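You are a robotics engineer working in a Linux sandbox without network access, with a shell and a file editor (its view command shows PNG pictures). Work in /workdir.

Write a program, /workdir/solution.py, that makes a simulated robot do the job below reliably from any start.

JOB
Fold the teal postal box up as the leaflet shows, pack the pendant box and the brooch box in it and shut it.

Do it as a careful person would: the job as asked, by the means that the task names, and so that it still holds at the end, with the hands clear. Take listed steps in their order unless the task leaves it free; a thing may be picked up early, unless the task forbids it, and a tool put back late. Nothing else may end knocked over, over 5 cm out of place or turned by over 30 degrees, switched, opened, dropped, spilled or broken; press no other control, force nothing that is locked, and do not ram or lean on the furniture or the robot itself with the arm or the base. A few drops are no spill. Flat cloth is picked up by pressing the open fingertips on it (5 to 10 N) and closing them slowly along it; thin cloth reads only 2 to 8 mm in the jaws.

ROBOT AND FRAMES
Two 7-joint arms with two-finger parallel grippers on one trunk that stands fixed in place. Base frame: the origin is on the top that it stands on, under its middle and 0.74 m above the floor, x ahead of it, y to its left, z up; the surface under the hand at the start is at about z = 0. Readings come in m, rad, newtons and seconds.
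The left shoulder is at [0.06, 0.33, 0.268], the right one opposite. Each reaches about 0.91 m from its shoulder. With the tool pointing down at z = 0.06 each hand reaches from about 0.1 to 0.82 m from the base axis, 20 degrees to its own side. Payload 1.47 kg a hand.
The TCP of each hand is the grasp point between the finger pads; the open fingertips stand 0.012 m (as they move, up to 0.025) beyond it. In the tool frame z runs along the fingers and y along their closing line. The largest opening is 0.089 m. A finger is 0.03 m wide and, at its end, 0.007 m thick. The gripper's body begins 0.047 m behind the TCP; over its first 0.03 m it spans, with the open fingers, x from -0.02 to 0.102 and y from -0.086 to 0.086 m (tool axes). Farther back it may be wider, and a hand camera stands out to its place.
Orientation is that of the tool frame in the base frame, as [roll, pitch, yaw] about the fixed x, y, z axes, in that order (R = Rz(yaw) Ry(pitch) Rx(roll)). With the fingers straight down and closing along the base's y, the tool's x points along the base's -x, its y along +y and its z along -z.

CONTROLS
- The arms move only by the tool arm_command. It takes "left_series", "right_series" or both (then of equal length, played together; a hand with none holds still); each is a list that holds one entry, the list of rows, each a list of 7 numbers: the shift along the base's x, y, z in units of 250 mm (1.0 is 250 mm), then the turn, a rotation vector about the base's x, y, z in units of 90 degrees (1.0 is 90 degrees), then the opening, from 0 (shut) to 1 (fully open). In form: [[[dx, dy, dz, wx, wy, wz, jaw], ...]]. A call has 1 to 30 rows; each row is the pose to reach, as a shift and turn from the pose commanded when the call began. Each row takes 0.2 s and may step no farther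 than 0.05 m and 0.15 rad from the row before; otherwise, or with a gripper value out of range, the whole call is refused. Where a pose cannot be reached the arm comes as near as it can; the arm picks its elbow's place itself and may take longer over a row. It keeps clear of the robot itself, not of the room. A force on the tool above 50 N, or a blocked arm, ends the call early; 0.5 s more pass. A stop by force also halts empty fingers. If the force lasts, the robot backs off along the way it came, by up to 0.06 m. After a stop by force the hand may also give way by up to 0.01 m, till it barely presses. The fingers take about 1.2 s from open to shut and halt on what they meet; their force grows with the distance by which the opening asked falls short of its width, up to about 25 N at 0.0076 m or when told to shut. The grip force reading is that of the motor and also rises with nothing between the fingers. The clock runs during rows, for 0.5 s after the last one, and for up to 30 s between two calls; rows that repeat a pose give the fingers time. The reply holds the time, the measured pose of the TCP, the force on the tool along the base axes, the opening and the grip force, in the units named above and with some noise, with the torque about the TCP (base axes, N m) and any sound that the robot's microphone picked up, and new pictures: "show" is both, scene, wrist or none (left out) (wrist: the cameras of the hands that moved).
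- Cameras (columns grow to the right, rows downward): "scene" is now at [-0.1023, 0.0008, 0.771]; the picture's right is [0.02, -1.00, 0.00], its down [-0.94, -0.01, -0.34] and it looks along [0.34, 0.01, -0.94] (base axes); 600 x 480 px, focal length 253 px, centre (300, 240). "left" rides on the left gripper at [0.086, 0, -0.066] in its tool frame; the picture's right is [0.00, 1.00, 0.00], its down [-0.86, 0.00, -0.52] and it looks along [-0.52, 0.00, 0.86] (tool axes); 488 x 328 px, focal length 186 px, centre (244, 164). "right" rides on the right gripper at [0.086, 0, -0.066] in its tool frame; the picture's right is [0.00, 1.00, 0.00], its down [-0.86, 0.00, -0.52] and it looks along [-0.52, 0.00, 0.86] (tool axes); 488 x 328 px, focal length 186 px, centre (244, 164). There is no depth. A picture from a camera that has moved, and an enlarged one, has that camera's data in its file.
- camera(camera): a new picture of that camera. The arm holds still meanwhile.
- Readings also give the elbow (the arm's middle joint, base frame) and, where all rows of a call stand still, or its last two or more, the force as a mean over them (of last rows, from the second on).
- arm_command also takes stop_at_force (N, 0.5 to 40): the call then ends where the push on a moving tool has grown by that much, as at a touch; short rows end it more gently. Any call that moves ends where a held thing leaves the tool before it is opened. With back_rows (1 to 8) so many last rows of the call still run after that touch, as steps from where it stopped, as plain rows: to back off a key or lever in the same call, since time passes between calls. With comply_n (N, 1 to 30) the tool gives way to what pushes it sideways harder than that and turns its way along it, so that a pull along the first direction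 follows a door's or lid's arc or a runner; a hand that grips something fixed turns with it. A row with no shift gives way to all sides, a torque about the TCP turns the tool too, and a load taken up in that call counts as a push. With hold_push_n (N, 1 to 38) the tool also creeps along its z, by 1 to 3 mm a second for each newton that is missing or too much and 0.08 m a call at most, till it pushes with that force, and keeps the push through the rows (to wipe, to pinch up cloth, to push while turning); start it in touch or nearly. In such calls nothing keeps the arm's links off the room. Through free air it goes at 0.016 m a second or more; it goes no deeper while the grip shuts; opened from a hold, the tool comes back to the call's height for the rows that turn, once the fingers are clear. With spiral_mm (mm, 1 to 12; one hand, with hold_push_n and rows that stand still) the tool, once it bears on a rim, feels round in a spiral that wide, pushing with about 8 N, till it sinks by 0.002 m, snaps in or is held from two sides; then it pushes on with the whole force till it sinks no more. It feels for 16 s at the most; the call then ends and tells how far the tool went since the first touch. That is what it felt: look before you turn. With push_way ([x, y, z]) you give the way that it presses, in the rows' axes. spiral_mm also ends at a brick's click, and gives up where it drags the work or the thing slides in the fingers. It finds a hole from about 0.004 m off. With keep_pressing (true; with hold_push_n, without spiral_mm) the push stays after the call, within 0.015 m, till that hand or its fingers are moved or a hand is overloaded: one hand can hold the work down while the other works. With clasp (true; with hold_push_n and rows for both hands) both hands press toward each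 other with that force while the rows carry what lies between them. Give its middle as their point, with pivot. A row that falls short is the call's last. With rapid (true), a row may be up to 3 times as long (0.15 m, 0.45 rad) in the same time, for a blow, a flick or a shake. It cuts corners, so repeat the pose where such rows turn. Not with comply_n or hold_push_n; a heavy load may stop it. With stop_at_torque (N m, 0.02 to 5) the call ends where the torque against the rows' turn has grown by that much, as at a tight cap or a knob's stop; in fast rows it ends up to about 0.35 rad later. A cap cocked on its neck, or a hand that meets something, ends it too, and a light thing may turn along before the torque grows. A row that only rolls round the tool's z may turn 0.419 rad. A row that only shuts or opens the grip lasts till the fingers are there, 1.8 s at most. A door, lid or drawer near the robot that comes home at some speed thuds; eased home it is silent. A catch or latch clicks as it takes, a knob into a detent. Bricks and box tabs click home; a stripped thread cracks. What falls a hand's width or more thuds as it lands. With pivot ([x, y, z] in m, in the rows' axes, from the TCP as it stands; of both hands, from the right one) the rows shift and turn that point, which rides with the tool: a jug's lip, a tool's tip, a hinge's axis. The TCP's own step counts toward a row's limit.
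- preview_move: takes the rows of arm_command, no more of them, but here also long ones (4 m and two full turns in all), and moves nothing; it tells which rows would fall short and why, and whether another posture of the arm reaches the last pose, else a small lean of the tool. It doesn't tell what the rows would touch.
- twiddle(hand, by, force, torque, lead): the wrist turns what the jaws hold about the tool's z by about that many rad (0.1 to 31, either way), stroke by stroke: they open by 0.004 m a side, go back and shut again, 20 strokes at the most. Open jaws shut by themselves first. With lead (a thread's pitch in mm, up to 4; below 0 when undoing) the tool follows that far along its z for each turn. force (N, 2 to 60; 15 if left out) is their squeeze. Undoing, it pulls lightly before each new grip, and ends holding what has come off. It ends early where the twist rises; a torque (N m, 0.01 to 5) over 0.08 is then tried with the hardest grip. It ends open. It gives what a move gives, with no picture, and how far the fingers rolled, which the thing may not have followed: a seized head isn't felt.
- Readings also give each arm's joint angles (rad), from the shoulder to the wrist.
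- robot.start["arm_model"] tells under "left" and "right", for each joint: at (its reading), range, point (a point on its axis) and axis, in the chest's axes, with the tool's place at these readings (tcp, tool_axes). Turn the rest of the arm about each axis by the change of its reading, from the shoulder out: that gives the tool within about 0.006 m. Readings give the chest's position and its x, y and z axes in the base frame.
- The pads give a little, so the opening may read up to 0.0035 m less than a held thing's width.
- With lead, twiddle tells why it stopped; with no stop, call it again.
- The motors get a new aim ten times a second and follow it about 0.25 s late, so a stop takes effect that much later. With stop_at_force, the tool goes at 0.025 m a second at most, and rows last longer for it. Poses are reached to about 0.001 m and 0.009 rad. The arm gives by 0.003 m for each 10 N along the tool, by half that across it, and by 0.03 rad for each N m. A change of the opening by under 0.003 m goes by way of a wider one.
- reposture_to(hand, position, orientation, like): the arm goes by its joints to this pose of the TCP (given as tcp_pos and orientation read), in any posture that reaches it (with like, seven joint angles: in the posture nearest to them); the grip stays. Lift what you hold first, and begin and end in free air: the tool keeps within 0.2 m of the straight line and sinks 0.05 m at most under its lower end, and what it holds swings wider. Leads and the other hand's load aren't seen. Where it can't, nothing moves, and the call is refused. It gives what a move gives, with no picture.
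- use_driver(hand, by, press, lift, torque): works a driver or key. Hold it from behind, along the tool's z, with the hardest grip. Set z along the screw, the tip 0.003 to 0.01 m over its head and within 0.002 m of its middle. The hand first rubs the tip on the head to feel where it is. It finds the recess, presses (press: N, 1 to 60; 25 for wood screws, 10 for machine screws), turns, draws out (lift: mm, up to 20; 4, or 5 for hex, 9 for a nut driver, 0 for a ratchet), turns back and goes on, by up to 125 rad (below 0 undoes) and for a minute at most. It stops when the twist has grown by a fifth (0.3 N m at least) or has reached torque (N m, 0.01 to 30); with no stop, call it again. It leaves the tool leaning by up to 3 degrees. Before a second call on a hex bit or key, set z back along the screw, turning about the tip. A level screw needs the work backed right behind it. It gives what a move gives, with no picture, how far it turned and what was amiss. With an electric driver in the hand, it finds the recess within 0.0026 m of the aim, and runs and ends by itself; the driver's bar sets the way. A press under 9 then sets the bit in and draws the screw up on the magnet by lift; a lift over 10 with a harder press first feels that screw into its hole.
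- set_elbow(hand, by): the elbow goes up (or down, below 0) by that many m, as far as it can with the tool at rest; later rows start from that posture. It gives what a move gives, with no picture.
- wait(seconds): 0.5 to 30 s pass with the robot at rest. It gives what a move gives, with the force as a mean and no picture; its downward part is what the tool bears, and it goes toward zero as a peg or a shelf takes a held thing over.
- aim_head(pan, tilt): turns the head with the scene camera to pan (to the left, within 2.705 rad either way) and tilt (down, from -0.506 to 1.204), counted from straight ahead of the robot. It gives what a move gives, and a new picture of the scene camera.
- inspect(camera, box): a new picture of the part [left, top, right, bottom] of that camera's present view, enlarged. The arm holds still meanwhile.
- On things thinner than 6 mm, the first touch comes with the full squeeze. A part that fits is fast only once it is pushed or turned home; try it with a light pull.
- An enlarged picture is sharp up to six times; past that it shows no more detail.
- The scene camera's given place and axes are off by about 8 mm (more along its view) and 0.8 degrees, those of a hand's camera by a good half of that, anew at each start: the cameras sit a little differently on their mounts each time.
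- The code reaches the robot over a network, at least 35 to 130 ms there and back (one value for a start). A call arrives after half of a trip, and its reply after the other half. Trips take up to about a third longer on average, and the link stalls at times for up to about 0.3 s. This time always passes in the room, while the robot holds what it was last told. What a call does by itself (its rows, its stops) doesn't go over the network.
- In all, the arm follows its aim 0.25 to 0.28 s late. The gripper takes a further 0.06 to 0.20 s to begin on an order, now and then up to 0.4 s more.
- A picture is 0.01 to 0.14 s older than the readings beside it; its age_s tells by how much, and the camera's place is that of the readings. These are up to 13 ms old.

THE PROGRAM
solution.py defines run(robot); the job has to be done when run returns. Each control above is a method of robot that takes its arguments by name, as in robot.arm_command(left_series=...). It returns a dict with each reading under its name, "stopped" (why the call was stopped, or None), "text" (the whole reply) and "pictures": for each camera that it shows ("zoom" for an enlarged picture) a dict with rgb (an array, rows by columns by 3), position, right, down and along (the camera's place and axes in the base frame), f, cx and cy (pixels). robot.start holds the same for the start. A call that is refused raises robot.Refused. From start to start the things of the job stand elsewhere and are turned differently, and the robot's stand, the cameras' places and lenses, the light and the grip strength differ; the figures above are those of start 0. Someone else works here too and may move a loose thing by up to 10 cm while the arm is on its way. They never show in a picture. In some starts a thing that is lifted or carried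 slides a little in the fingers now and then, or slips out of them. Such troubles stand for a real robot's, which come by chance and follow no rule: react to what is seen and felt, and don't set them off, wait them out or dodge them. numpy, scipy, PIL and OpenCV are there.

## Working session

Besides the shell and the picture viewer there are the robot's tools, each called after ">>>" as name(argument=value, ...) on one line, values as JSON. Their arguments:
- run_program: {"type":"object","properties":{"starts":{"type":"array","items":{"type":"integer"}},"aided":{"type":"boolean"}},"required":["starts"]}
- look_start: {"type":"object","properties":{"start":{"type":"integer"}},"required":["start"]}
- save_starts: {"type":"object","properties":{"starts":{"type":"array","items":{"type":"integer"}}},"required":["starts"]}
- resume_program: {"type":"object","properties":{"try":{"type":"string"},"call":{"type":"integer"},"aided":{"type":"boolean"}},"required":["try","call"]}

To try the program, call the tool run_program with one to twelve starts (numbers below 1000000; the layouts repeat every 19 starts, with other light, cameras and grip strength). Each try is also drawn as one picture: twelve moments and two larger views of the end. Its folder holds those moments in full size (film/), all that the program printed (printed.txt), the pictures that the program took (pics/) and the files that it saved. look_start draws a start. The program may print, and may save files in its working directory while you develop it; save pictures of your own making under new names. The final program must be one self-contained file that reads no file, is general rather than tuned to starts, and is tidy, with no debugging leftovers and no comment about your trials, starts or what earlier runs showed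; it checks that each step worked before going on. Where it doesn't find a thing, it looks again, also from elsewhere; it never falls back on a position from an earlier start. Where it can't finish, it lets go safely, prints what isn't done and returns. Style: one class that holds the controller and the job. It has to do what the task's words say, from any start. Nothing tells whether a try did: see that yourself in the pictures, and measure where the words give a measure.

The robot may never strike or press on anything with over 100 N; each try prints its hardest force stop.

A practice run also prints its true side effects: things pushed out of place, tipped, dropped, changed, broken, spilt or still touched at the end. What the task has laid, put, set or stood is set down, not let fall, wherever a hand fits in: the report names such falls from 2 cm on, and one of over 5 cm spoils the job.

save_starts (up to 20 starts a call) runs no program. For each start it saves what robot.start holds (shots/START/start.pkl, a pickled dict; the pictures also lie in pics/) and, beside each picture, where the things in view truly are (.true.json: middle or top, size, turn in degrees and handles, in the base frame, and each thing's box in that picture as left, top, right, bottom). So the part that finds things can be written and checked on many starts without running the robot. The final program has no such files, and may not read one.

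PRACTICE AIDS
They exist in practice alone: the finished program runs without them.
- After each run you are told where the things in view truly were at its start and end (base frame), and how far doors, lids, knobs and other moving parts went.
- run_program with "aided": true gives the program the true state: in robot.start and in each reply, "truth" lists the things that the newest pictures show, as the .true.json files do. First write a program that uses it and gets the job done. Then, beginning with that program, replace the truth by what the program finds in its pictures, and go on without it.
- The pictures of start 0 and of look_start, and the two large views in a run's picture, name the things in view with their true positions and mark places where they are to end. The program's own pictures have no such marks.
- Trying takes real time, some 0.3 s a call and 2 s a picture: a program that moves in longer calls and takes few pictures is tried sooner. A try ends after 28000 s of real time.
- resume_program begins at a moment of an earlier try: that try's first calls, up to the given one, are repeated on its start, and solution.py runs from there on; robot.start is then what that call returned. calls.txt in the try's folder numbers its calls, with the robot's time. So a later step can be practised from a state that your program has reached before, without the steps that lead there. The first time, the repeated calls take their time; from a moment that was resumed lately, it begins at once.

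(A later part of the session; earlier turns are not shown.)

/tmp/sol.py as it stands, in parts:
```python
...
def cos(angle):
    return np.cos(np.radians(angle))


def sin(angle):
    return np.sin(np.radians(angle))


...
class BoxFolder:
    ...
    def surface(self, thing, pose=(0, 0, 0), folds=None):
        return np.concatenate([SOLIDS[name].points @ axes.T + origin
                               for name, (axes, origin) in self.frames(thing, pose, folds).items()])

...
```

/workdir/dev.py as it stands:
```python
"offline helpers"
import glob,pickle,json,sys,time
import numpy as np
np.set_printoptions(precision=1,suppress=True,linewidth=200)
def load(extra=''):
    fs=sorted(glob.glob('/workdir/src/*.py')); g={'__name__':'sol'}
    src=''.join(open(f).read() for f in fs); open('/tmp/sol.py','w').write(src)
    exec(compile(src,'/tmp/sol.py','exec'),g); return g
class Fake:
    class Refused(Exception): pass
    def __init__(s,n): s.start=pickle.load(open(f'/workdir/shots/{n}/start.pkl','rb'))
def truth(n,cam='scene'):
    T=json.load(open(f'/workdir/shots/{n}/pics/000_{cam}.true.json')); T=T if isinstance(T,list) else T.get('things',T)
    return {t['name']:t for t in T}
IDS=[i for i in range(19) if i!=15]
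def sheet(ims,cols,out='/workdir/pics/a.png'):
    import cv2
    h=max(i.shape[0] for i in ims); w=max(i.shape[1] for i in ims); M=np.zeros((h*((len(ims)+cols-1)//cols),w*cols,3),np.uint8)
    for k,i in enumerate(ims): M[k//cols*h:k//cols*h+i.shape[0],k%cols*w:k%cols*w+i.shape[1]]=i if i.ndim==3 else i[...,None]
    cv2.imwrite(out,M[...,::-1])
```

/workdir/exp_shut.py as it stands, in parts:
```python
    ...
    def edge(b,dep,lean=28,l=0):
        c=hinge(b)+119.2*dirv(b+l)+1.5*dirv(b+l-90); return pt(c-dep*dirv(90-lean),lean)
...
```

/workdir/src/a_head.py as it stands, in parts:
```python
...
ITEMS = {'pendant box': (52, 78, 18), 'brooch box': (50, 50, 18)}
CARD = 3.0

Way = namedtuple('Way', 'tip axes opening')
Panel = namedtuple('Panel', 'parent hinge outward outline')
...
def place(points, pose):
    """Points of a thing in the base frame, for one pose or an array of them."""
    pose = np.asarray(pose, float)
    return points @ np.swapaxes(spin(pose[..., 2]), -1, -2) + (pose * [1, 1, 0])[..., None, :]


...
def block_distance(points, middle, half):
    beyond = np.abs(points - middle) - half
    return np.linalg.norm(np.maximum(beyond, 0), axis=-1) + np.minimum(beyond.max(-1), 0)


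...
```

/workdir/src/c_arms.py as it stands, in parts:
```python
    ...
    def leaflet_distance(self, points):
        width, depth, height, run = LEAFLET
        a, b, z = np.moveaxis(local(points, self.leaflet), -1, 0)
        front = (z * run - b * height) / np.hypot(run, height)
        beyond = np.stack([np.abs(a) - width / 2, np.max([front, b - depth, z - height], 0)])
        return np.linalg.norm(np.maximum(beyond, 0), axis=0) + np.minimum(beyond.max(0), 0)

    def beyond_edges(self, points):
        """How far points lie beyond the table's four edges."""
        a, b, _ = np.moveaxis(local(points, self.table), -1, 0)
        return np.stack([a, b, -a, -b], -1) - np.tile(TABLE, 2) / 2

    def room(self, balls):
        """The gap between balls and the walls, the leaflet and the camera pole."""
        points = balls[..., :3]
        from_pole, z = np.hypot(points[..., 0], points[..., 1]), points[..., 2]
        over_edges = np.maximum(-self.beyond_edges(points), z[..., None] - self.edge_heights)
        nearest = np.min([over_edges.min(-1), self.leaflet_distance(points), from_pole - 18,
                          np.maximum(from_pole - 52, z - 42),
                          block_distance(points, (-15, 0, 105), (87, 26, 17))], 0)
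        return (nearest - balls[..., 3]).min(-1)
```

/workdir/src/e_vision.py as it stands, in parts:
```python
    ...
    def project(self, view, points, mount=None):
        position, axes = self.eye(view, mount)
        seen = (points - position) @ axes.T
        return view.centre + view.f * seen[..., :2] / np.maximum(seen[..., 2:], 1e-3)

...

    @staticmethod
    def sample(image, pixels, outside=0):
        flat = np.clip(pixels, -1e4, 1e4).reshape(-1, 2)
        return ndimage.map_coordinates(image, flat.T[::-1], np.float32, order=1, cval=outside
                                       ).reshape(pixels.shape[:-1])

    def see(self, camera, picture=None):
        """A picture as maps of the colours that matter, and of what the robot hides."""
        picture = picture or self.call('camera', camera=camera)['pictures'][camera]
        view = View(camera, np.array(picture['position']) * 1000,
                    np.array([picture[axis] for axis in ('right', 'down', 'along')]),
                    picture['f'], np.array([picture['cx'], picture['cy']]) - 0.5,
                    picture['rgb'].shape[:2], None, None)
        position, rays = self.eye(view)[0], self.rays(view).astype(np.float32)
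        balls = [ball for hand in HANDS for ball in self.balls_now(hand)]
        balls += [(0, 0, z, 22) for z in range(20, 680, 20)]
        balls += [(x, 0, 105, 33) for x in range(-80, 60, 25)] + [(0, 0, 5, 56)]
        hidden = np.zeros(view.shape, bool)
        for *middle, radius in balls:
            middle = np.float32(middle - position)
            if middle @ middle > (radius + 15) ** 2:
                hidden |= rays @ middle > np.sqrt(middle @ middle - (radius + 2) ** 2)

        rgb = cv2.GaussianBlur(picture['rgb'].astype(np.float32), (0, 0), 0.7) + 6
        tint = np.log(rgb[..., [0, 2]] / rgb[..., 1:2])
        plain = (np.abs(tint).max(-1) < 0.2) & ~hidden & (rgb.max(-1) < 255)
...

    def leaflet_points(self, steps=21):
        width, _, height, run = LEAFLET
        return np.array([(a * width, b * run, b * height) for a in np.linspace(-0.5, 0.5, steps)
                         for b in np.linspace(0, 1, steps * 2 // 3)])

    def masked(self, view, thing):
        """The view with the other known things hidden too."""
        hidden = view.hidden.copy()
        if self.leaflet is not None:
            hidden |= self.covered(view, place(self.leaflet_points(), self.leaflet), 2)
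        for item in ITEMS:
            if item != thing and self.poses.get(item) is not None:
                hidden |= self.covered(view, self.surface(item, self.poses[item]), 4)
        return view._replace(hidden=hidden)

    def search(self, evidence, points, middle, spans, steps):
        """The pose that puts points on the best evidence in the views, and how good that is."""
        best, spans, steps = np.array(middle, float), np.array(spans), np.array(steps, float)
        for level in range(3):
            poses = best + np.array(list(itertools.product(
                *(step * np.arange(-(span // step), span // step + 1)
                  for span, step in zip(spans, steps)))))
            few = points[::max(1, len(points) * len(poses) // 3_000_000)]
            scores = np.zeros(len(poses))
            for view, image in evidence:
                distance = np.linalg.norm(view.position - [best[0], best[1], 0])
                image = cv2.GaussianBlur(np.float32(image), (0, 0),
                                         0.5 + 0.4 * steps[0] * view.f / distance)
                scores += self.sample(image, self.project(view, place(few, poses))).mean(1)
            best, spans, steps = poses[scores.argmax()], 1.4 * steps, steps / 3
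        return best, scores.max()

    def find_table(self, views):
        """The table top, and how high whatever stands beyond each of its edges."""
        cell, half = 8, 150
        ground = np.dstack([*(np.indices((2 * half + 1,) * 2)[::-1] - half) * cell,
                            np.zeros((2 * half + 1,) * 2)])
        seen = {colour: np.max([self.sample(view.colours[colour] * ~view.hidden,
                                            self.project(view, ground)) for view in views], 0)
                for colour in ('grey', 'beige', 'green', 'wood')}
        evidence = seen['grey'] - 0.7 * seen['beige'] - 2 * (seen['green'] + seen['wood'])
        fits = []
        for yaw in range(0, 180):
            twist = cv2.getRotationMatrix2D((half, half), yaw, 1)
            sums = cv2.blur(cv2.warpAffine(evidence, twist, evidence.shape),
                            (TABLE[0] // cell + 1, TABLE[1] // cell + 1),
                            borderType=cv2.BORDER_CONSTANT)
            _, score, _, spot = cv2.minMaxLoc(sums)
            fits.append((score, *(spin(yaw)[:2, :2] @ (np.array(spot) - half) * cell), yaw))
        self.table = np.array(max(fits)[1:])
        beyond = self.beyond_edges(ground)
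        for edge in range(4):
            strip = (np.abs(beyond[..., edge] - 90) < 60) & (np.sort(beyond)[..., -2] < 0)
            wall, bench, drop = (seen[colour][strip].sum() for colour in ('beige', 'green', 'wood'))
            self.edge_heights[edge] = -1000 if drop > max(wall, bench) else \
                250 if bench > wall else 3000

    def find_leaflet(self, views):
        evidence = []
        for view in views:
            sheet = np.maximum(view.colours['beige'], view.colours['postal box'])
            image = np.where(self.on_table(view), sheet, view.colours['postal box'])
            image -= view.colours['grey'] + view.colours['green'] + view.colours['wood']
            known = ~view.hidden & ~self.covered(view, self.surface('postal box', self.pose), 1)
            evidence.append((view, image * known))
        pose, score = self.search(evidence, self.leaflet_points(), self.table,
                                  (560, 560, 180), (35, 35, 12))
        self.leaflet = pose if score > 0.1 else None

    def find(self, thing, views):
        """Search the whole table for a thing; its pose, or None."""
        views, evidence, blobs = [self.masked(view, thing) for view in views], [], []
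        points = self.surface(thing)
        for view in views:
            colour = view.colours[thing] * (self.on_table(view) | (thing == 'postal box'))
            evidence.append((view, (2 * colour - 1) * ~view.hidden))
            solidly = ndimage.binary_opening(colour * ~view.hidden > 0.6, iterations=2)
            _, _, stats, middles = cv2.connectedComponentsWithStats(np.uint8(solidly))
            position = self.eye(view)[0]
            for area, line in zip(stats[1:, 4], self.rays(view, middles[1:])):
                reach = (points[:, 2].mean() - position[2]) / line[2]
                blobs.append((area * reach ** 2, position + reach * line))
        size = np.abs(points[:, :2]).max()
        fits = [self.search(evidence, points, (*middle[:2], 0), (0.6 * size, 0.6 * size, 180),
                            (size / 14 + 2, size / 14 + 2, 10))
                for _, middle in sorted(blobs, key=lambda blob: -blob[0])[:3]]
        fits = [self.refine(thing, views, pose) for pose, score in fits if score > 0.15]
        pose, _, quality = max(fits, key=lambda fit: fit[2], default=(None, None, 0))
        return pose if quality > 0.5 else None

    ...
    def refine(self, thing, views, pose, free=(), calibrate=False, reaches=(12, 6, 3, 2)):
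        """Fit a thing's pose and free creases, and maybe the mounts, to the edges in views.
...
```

```bash
cd /workdir; python - <<'E'
import re
p='src/e_vision.py'; s=open(p).read()
old=s[s.index("            scores = np.zeros(len(poses))"):s.index("    def find_table")]
new='''            scores, areas = np.zeros((2, len(poses)))
            for view, image in evidence:
                distance = np.linalg.norm(view.position - [best[0], best[1], 0])
                image = cv2.GaussianBlur(np.float32(image), (0, 0),
                                         0.5 + 0.4 * steps[0] * view.f / distance)
                pixels = self.project(view, place(few, poses))
                spread = np.clip(pixels, 0, view.shape[::-1])
                spread -= spread.mean(1, keepdims=True)
                area = np.sqrt(np.abs(np.linalg.det(np.swapaxes(spread, 1, 2) @ spread)))
                scores += area * self.sample(image, pixels).mean(1)
                areas += area
            best, spans, steps = poses[scores.argmax()], 1.4 * steps, steps / 3
        return best, scores.max() / (areas[scores.argmax()] + 1e-9)

'''
s=s.replace(old,new); open(p,'w').write(s)
E
cat > t4.py <<'E'
from dev import *; import cv2
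S=load(); ims=[]
for n in (3,6,14):
    r=Fake(n); T=truth(n); g=S['BoxFolder'](r); p=r.start['pictures']['scene']; v=g.see('scene',p)
    g.find_table([v]); v=g.see('scene',p)
    tp=np.r_[np.array(T['teal postal box']['centre'][:2])*1000,T['teal postal box']['yaw']]
    print(n,g.table,tp,g.refine('postal box',[v],tp))
    ev=[(v,(2*v.colours['postal box']-1)*~v.hidden)]
    print(g.search(ev,g.surface('postal box'),(tp[0]+30,tp[1]-30,0),(160,160,180),(21,21,10)))
    im=p['rgb'].copy(); im[v.hidden]//=2
    ims+= [im,(v.colours['postal box']*255).astype('u1')]
sheet(ims,2)
E
python t4.py
```

```text
3 [328.1  90.5  45. ] [ 236.  256. -149.] (array([ 237.5,  264.3, -149.4]), {}, np.float64(0.9205834683954619))
(array([280. , 179.3,  33.3]), np.float64(0.6533305048942551))
6 [311.1 152.7  45. ] [ 257.  312. -145.] (array([ 250.2,  316. , -145.6]), {}, np.float64(0.9229422066549913))
(array([296.3, 235.3,  38.9]), np.float64(0.5816203951835618))
14 [345.1  84.9  45. ] [ 236.  261. -154.] (array([ 244. ,  267.1, -152.7]), {}, np.float64(0.9184466019417475))
(array([277.7, 182. ,  30. ]), np.float64(0.6426664590835556))
```

View /workdir/pics/a.png

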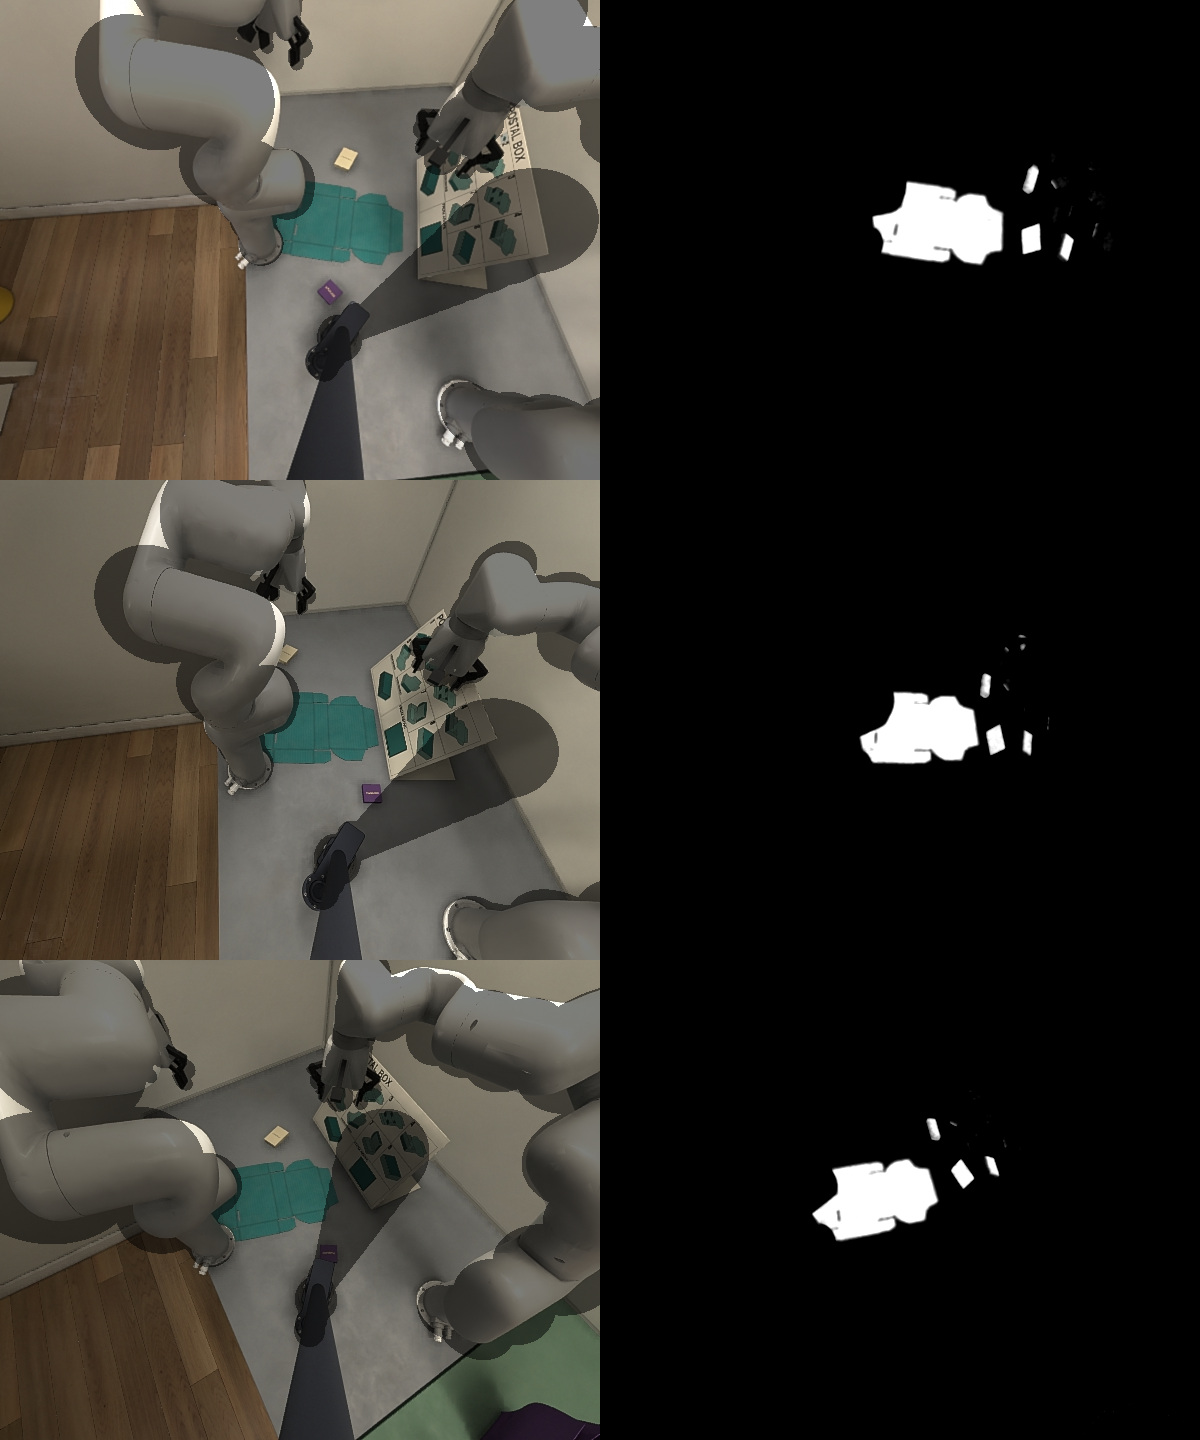

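```bash
cd /workdir; python - <<'E'
from dev import *; import cv2
for n in (0,1,3,6,11):
    r=Fake(n); p=r.start['pictures']['scene']; print(n,np.array(p['position'])*1000,r.start['head pan, tilt'])
a=cv2.imread('runs/054_start18/film/11_557s.png'); print(a.shape)
import glob
fs=sorted(glob.glob('runs/012*/pics/*.png')); print(fs)
cv2.imwrite('pics/a.png',a)
E
```

```text
0 [-102.3    0.8  771. ] [0.016, 1.223]
1 [-105.9   11.5  769.5] [0.209, 1.251]
3 [-111.5   40.6  775. ] [0.696, 1.157]
6 [-100.8   42.4  783.3] [0.621, 1.035]
11 [-94.5   5.8 777. ] [0.089, 1.127]
(400, 640, 3)
['runs/012_start18/pics/000_left.png', 'runs/012_start18/pics/000_right.png', 'runs/012_start18/pics/000_scene.png', 'runs/012_start18/pics/007_zoom.png', 'runs/012_start18/pics/008_zoom.png', 'runs/012_start18/pics/009_zoom.png', 'runs/012_start18/pics/012_zoom.png', 'runs/012_start18/pics/013_zoom.png', 'runs/012_start18/pics/014_zoom.png', 'runs/012_start18/pics/016_zoom.png', 'runs/012_start18/pics/017_zoom.png', 'runs/012_start18/pics/018_zoom.png', 'runs/012_start18/pics/021_zoom.png', 'runs/012_start18/pics/022_zoom.png', 'runs/012_start18/pics/023_zoom.png', 'runs/012_start18/pics/025_zoom.png', 'runs/012_start18/pics/026_zoom.png', 'runs/012_start18/pics/027_zoom.png']
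```

View /workdir/pics/a.png

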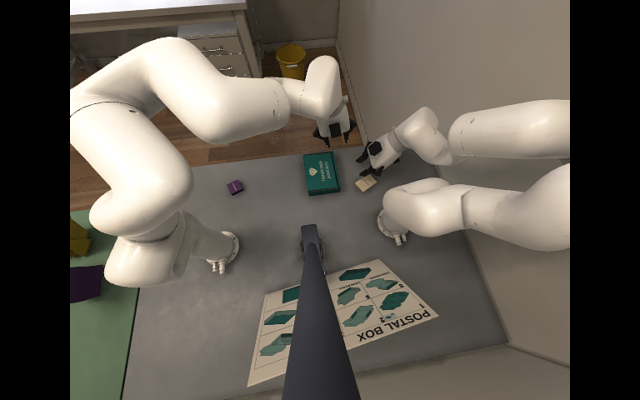

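```bash
cd /workdir; python - <<'E'
from dev import *; import cv2
S=load(); ims=[]
for n in (3,14,0):
    r=Fake(n); g=S['BoxFolder'](r); p=r.start['pictures']['scene']; v=g.see('scene',p)
    im=cv2.resize(np.clip(p['rgb'][270:480,230:420]*1.6,0,255).astype('u1'),None,fx=3,fy=3,interpolation=cv2.INTER_CUBIC)
    def d(P,c):
        for q in g.project(v,np.array(P,float)): cv2.circle(im,tuple(int(x) for x in (q+.5-[230,270])*3),2,c,-1)
    d([(-163,0,z) for z in range(100,700,50)],(255,0,0))
    d([(x,y,120) for x in range(-180,80,20) for y in (-26,26)],(0,255,0))
    d([(52*np.cos(a),52*np.sin(a),0) for a in np.arange(0,6.3,.4)],(0,255,255))
    ims.append(im)
sheet(ims,3)
E
```

```text
(no output)
```

View /workdir/pics/a.png

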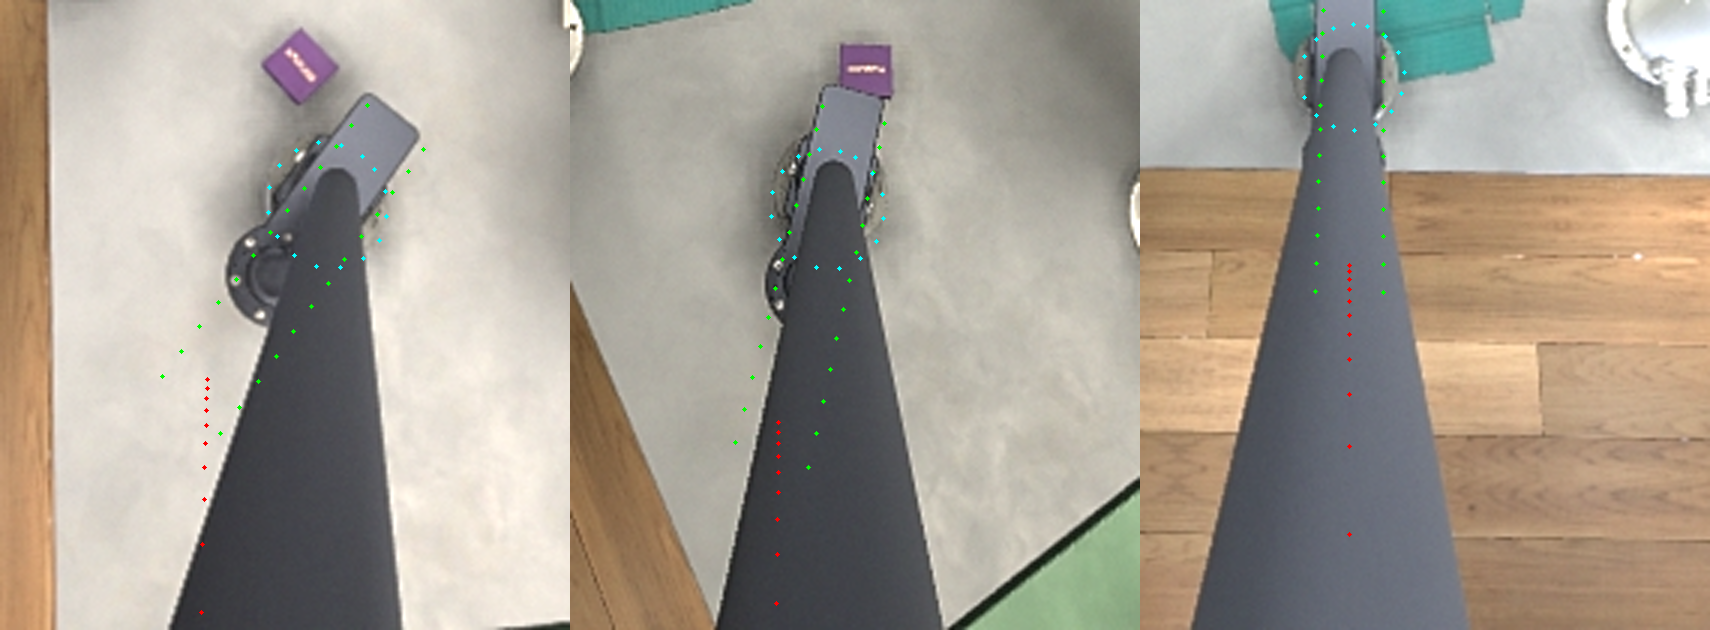

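```bash
cd /workdir; python - <<'E'
p='src/e_vision.py'; s=open(p).read()
s=s.replace("""        balls += [(0, 0, z, 22) for z in range(20, 680, 20)]
        balls += [(x, 0, 105, 33) for x in range(-80, 60, 25)] + [(0, 0, 5, 56)]
""","""        balls += [(MAST_SLANT * z, 0, 120 + z, 22) for z in range(0, 560, 20)]
        balls += [(x, 0, 105, 33) for x in range(-95, 60, 25)] + [(0, 0, 5, 56)]
""")
s=s.replace("""        fits = [self.search(evidence, points, (*middle[:2], 0), (0.6 * size, 0.6 * size, 180),
                            (size / 14 + 2, size / 14 + 2, 10))
                for _, middle in sorted(blobs, key=lambda blob: -blob[0])[:3]]
""","""        fits = [self.search(evidence, points, (*middle[:2], yaw), (0.5 * size, 0.5 * size, 45),
                            (size / 14 + 2, size / 14 + 2, 9))
                for _, middle in sorted(blobs, key=lambda blob: -blob[0])[:2]
                for yaw in range(0, 360, 90)]
""")
s=s.replace("if score > 0.15]","if score > 0.2]")
open(p,'w').write(s)
p='src/c_arms.py'; s=open(p).read()
old=s[s.index("        from_pole, z = "):]
new='''        x, y, z = np.moveaxis(points, -1, 0)
        over_edges = np.maximum(-self.beyond_edges(points), z[..., None] - self.edge_heights)
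        nearest = np.min([over_edges.min(-1), self.leaflet_distance(points),
                          np.hypot(x - MAST_SLANT * np.maximum(z - 120, 0), y) - 22,
                          np.maximum(np.hypot(x, y) - 52, z - 100),
                          block_distance(points, (-20, 0, 105), (92, 26, 17))], 0)
        return (nearest - balls[..., 3]).min(-1)

'''
s=s.replace(old,new).replace("the camera pole.","the camera mast."); open(p,'w').write(s)
p='src/a_head.py'; s=open(p).read()
s=s.replace("CARD = 3.0\n","CARD = 3.0\nMAST_SLANT = -0.275\n"); open(p,'w').write(s)
E
python t3.py
```

```text
0 [312. -48.  90.] [ 3. -1.  0.  3.] box [-3.2  7.2  0.3] leaf [23.8 10.4  5.3] p [-0.8 10.9  0.6] b [-3.3  7.1 -1.4] 2.5 0.8
1 [ 24. 104.  90.] [ 0.  3.  3. -1.] box [ 2.5 -7.2 -0.7] leaf ?[-204.3   28.9   95.3] p [-1.8 -6.9 -1.5] b [ 6.6 -6.7 -1.7] 2.4 0.8
2 [312. -80.  90.] [ 3. -1.  0.  3.] box [ -8.6 -13.2  -0.3] leaf [ -1.1 -12.1  -0.7] p [ -6.7 -11.6  -1.9] b [ -6.9 -13.8   1.3] 2.1 0.8
3 [328.1  90.5  45. ] [ 3. -1.  3.  3.] box [ 1.5  8.2 -0.4] leaf [  1.2 -14.8   3.3] p [ 7.7 10.2 -2.2] b [ 0.8  7.1 -0.3] 2.1 0.8
4 [-16.7  39.7  91. ] [ 0.  3.  3. -1.] box [ 10.1 -11.4  -0.1] leaf ?[-245.1  -11.3   85.7] p [ 14.7 -15.9   2. ] b [  7.9 -11.1   0.2] 2.1 0.8
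5 [328.  64.  90.] [ 3. -1.  0.  3.] box [3.6 5.9 0.8] leaf [19.6 14.7 -4.3] p [6.  4.4 0.3] b [ 6.9 11.2 -0.1] 2.1 0.8
6 [311.1 152.7  45. ] [ 3. -1.  3.  3.] box [-6.8  4.  -0.6] leaf [ -9.6 -21.4   3.7] p [-5.1  1.3  1.1] b [-8.   3.2 -0.3] 2.3 0.8
7 [ 0.  0. 90.] [ 0.  3.  3. -1.] box [13.7 -1.5 -0.2] leaf ?[-240.4  -87.2   88.7] p [14.1 -2.5  4.7] b [13.9 -0.5 -0.4] 2.0 0.7
8 [-1. 56. 91.] [ 0.  3.  3. -1.] box [15.1  6.9  0.8] leaf ?[-234.7   43.8   76.3] p [18.4  6.4  1.4] b [13.4  6.8  2.3] 2.2 0.8
9 [264.  88.  90.] [ 3. -1.  0.  3.] box [-1.9  3.1 -0.3] leaf [11.5  4.9 -0.3] p NONE b [-2.2  0.1 -1. ] 2.1 0.7
10 [-16.8  47.7  91. ] [ 0.  3.  3. -1.] box [ 8.4 -2.5  1.1] leaf ?[-256.6   21.5   96.3] p [11.7 -3.6  3.2] b [ 2.7 -4.1  0.4] 2.0 0.7
11 [-9.  55.9 91. ] [ 0.  3.  3. -1.] box [14.5  8.2  0.3] leaf ?[-259.8   40.8   99. ] p [17.9  9.9  0.6] b [14.9  4.5  0.7] 2.0 0.7
12 [16. -0. 90.] [ 0.  3.  3. -1.] box [-3.  -8.7  1. ] leaf ?[-220.5  -58.3   90. ] p [-1.3 -9.   0.1] b [-5.8 -9.9  0.9] 2.0 0.8
13 [ 0. 16. 90.] [ 0.  3.  3. -1.] box [-20.1   4.5   0.4] leaf ?[-209.   -64.6   94. ] p [-16.9   5.8   0.4] b [-21.4   6.    0.2] 2.0 0.7
14 [345.1  84.9  45. ] [ 3. -1.  0.  3.] box [8.  5.9 1.3] leaf [27.9  0.8  3.7] p [11.5 10.6 -0.4] b [10.6  4.2  0.6] 2.0 0.8
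16 [336. -88.  90.] [ 3. -1.  0.  3.] box [ 19.8 -16.2  -0.1] leaf [ 30.3 -16.2   2. ] p [ 19.5 -14.6   0.9] b [ 24.  -20.9  -0. ] 2.2 0.8
17 [ 30.2 104.5  91. ] [ 0.  3.  3. -1.] box [ 3.6 -0.8  0.7] leaf ?[-221.8   65.6   92.3] p [ 4.2 -4.8  1.2] b [3.7 2.8 1.2] 2.2 0.8
18 [48. 16. 90.] [ 0.  3.  3. -1.] box [10.3  2.   0.7] leaf ?[-199.5  -41.9   96.7] p [15.4 -1.6 -1. ] b [18.6 12.3 -1.2] 2.1 0.8
```

View /workdir/pics/a.png

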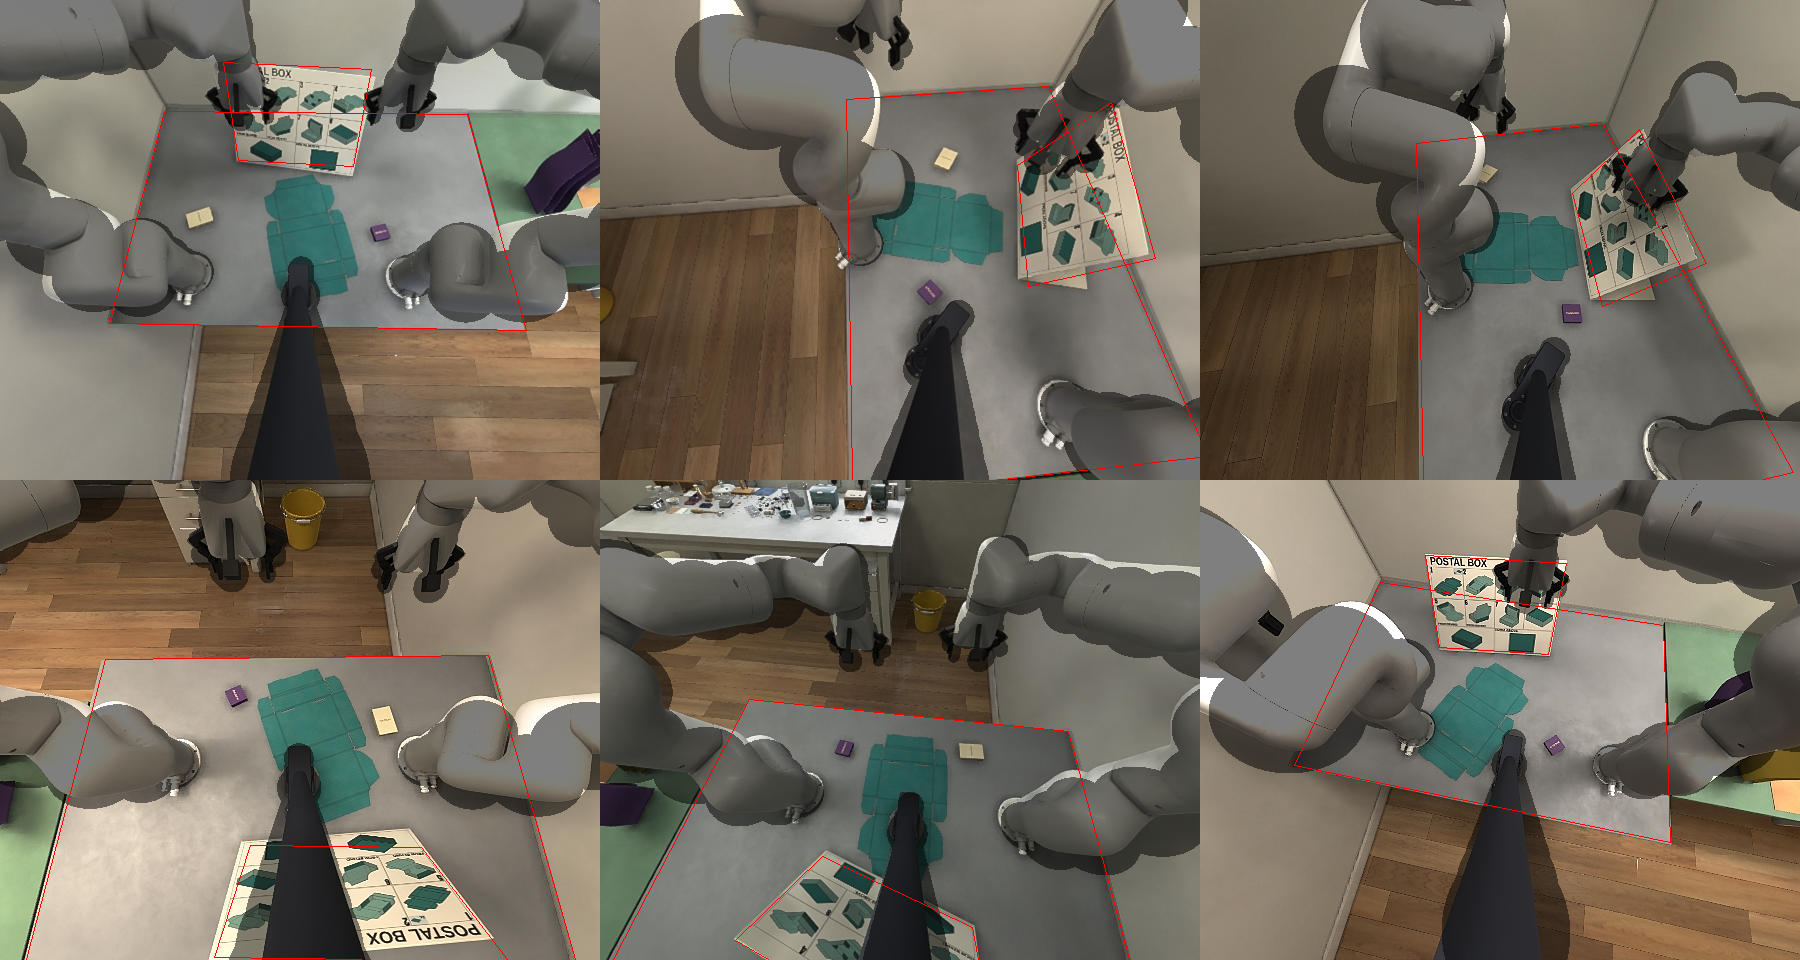

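```bash
cd /workdir; python - <<'E'
p='src/e_vision.py'; s=open(p).read()
old=s[s.index("    def leaflet_points"):s.index("    def masked")]
new='''    @staticmethod
    def leaflet_points(border=None):
        """Points all over the leaflet's sheet, or along a line that far outside its edge."""
        width, _, height, run = LEAFLET
        a, b = np.meshgrid(np.linspace(-1, 1, 21), np.linspace(-1, 1, 15))
        length = np.hypot(run, height)
        if border is not None:
            rim = np.maximum(abs(a), abs(b)) == 1
            a, b = a[rim] * (1 + 2 * border / width), b[rim] * (1 + 2 * border / length)
        return np.stack([a * width, (b + 1) * run, (b + 1) * height], -1).reshape(-1, 3) / 2

'''
s=s.replace(old,new)
s=s.replace("def search(self, evidence, points, middle, spans, steps):","def search(self, evidence, points, middle, spans, steps, signs=1):")
s=s.replace("scores += area * self.sample(image, pixels).mean(1)","scores += area * (self.sample(image, pixels) * signs).mean(1)")
old=s[s.index("        self.leaflet = pose if"):s.index("    def find(self")]
new='''        rims = np.array([self.leaflet_points(-7), self.leaflet_points(7)])
        pose, _ = self.search(evidence, rims.reshape(-1, 3), pose, (42, 42, 10), (6, 6, 2),
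                              np.repeat([1, -1], rims.shape[1]))
        self.leaflet = pose if score > 0.1 else None

'''
s=s.replace(old,new); open(p,'w').write(s)
E
python t3.py | cut -c1-110
```

```text
0 [312. -48.  90.] [ 3. -1.  0.  3.] box [-3.2  7.2  0.3] leaf [4.2 8.8 2. ] p [-0.8 10.9  0.6] b [-3.3  7.1 -
1 [ 24. 104.  90.] [ 0.  3.  3. -1.] box [ 2.5 -7.2 -0.7] leaf ?[-191.8   28.2   94.2] p [-1.8 -6.9 -1.5] b [ 
2 [312. -80.  90.] [ 3. -1.  0.  3.] box [ -8.6 -13.2  -0.3] leaf [ -7.9 -10.6  -0.7] p [ -6.7 -11.6  -1.9] b 
3 [328.1  90.5  45. ] [ 3. -1.  3.  3.] box [ 1.5  8.2 -0.4] leaf [-4.2 -0.2  0.4] p [ 7.7 10.2 -2.2] b [ 0.8 
4 [-16.7  39.7  91. ] [ 0.  3.  3. -1.] box [ 10.1 -11.4  -0.1] leaf ?[-229.9  -11.2   86.8] p [ 14.7 -15.9   
5 [328.  64.  90.] [ 3. -1.  0.  3.] box [3.6 5.9 0.8] leaf [ 3.3  9.6 -0.8] p [6.  4.4 0.3] b [ 6.9 11.2 -0.1
6 [311.1 152.7  45. ] [ 3. -1.  3.  3.] box [-6.8  4.  -0.6] leaf [-14.3  -2.9  -0.3] p [-5.1  1.3  1.1] b [-8
7 [ 0.  0. 90.] [ 0.  3.  3. -1.] box [13.7 -1.5 -0.2] leaf ?[-226.4  -78.5   91.3] p [14.1 -2.5  4.7] b [13.9
8 [-1. 56. 91.] [ 0.  3.  3. -1.] box [15.1  6.9  0.8] leaf ?[-226.3   40.9   75.2] p [18.4  6.4  1.4] b [13.4
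9 [264.  88.  90.] [ 3. -1.  0.  3.] box [-1.9  3.1 -0.3] leaf [-0.7  2.5  0.6] p NONE b [-2.2  0.1 -1. ] 2.0 
10 [-16.8  47.7  91. ] [ 0.  3.  3. -1.] box [ 8.4 -2.5  1.1] leaf ?[-241.6   23.9   94.6] p [11.7 -3.6  3.2] 
11 [-9.  55.9 91. ] [ 0.  3.  3. -1.] box [14.5  8.2  0.3] leaf ?[-245.5   39.5   98.6] p [17.9  9.9  0.6] b [
12 [16. -0. 90.] [ 0.  3.  3. -1.] box [-3.  -8.7  1. ] leaf ?[-205.2  -57.8   89.3] p [-1.3 -9.   0.1] b [-5.
13 [ 0. 16. 90.] [ 0.  3.  3. -1.] box [-20.1   4.5   0.4] leaf ?[-197.1  -63.8   93.6] p [-16.9   5.8   0.4] 
14 [345.1  84.9  45. ] [ 3. -1.  0.  3.] box [8.  5.9 1.3] leaf [13.   7.8  1.7] p [11.5 10.6 -0.4] b [10.6  4
16 [336. -88.  90.] [ 3. -1.  0.  3.] box [ 19.8 -16.2  -0.1] leaf [ 22.2 -15.9   1.8] p [ 19.5 -14.6   0.9] b
17 [ 30.2 104.5  91. ] [ 0.  3.  3. -1.] box [ 3.6 -0.8  0.7] leaf ?[-203.3   63.9   92.1] p [ 4.2 -4.8  1.2] 
18 [48. 16. 90.] [ 0.  3.  3. -1.] box [10.3  2.   0.7] leaf ?[-183.9  -38.8   98. ] p [15.4 -1.6 -1. ] b [18.
```

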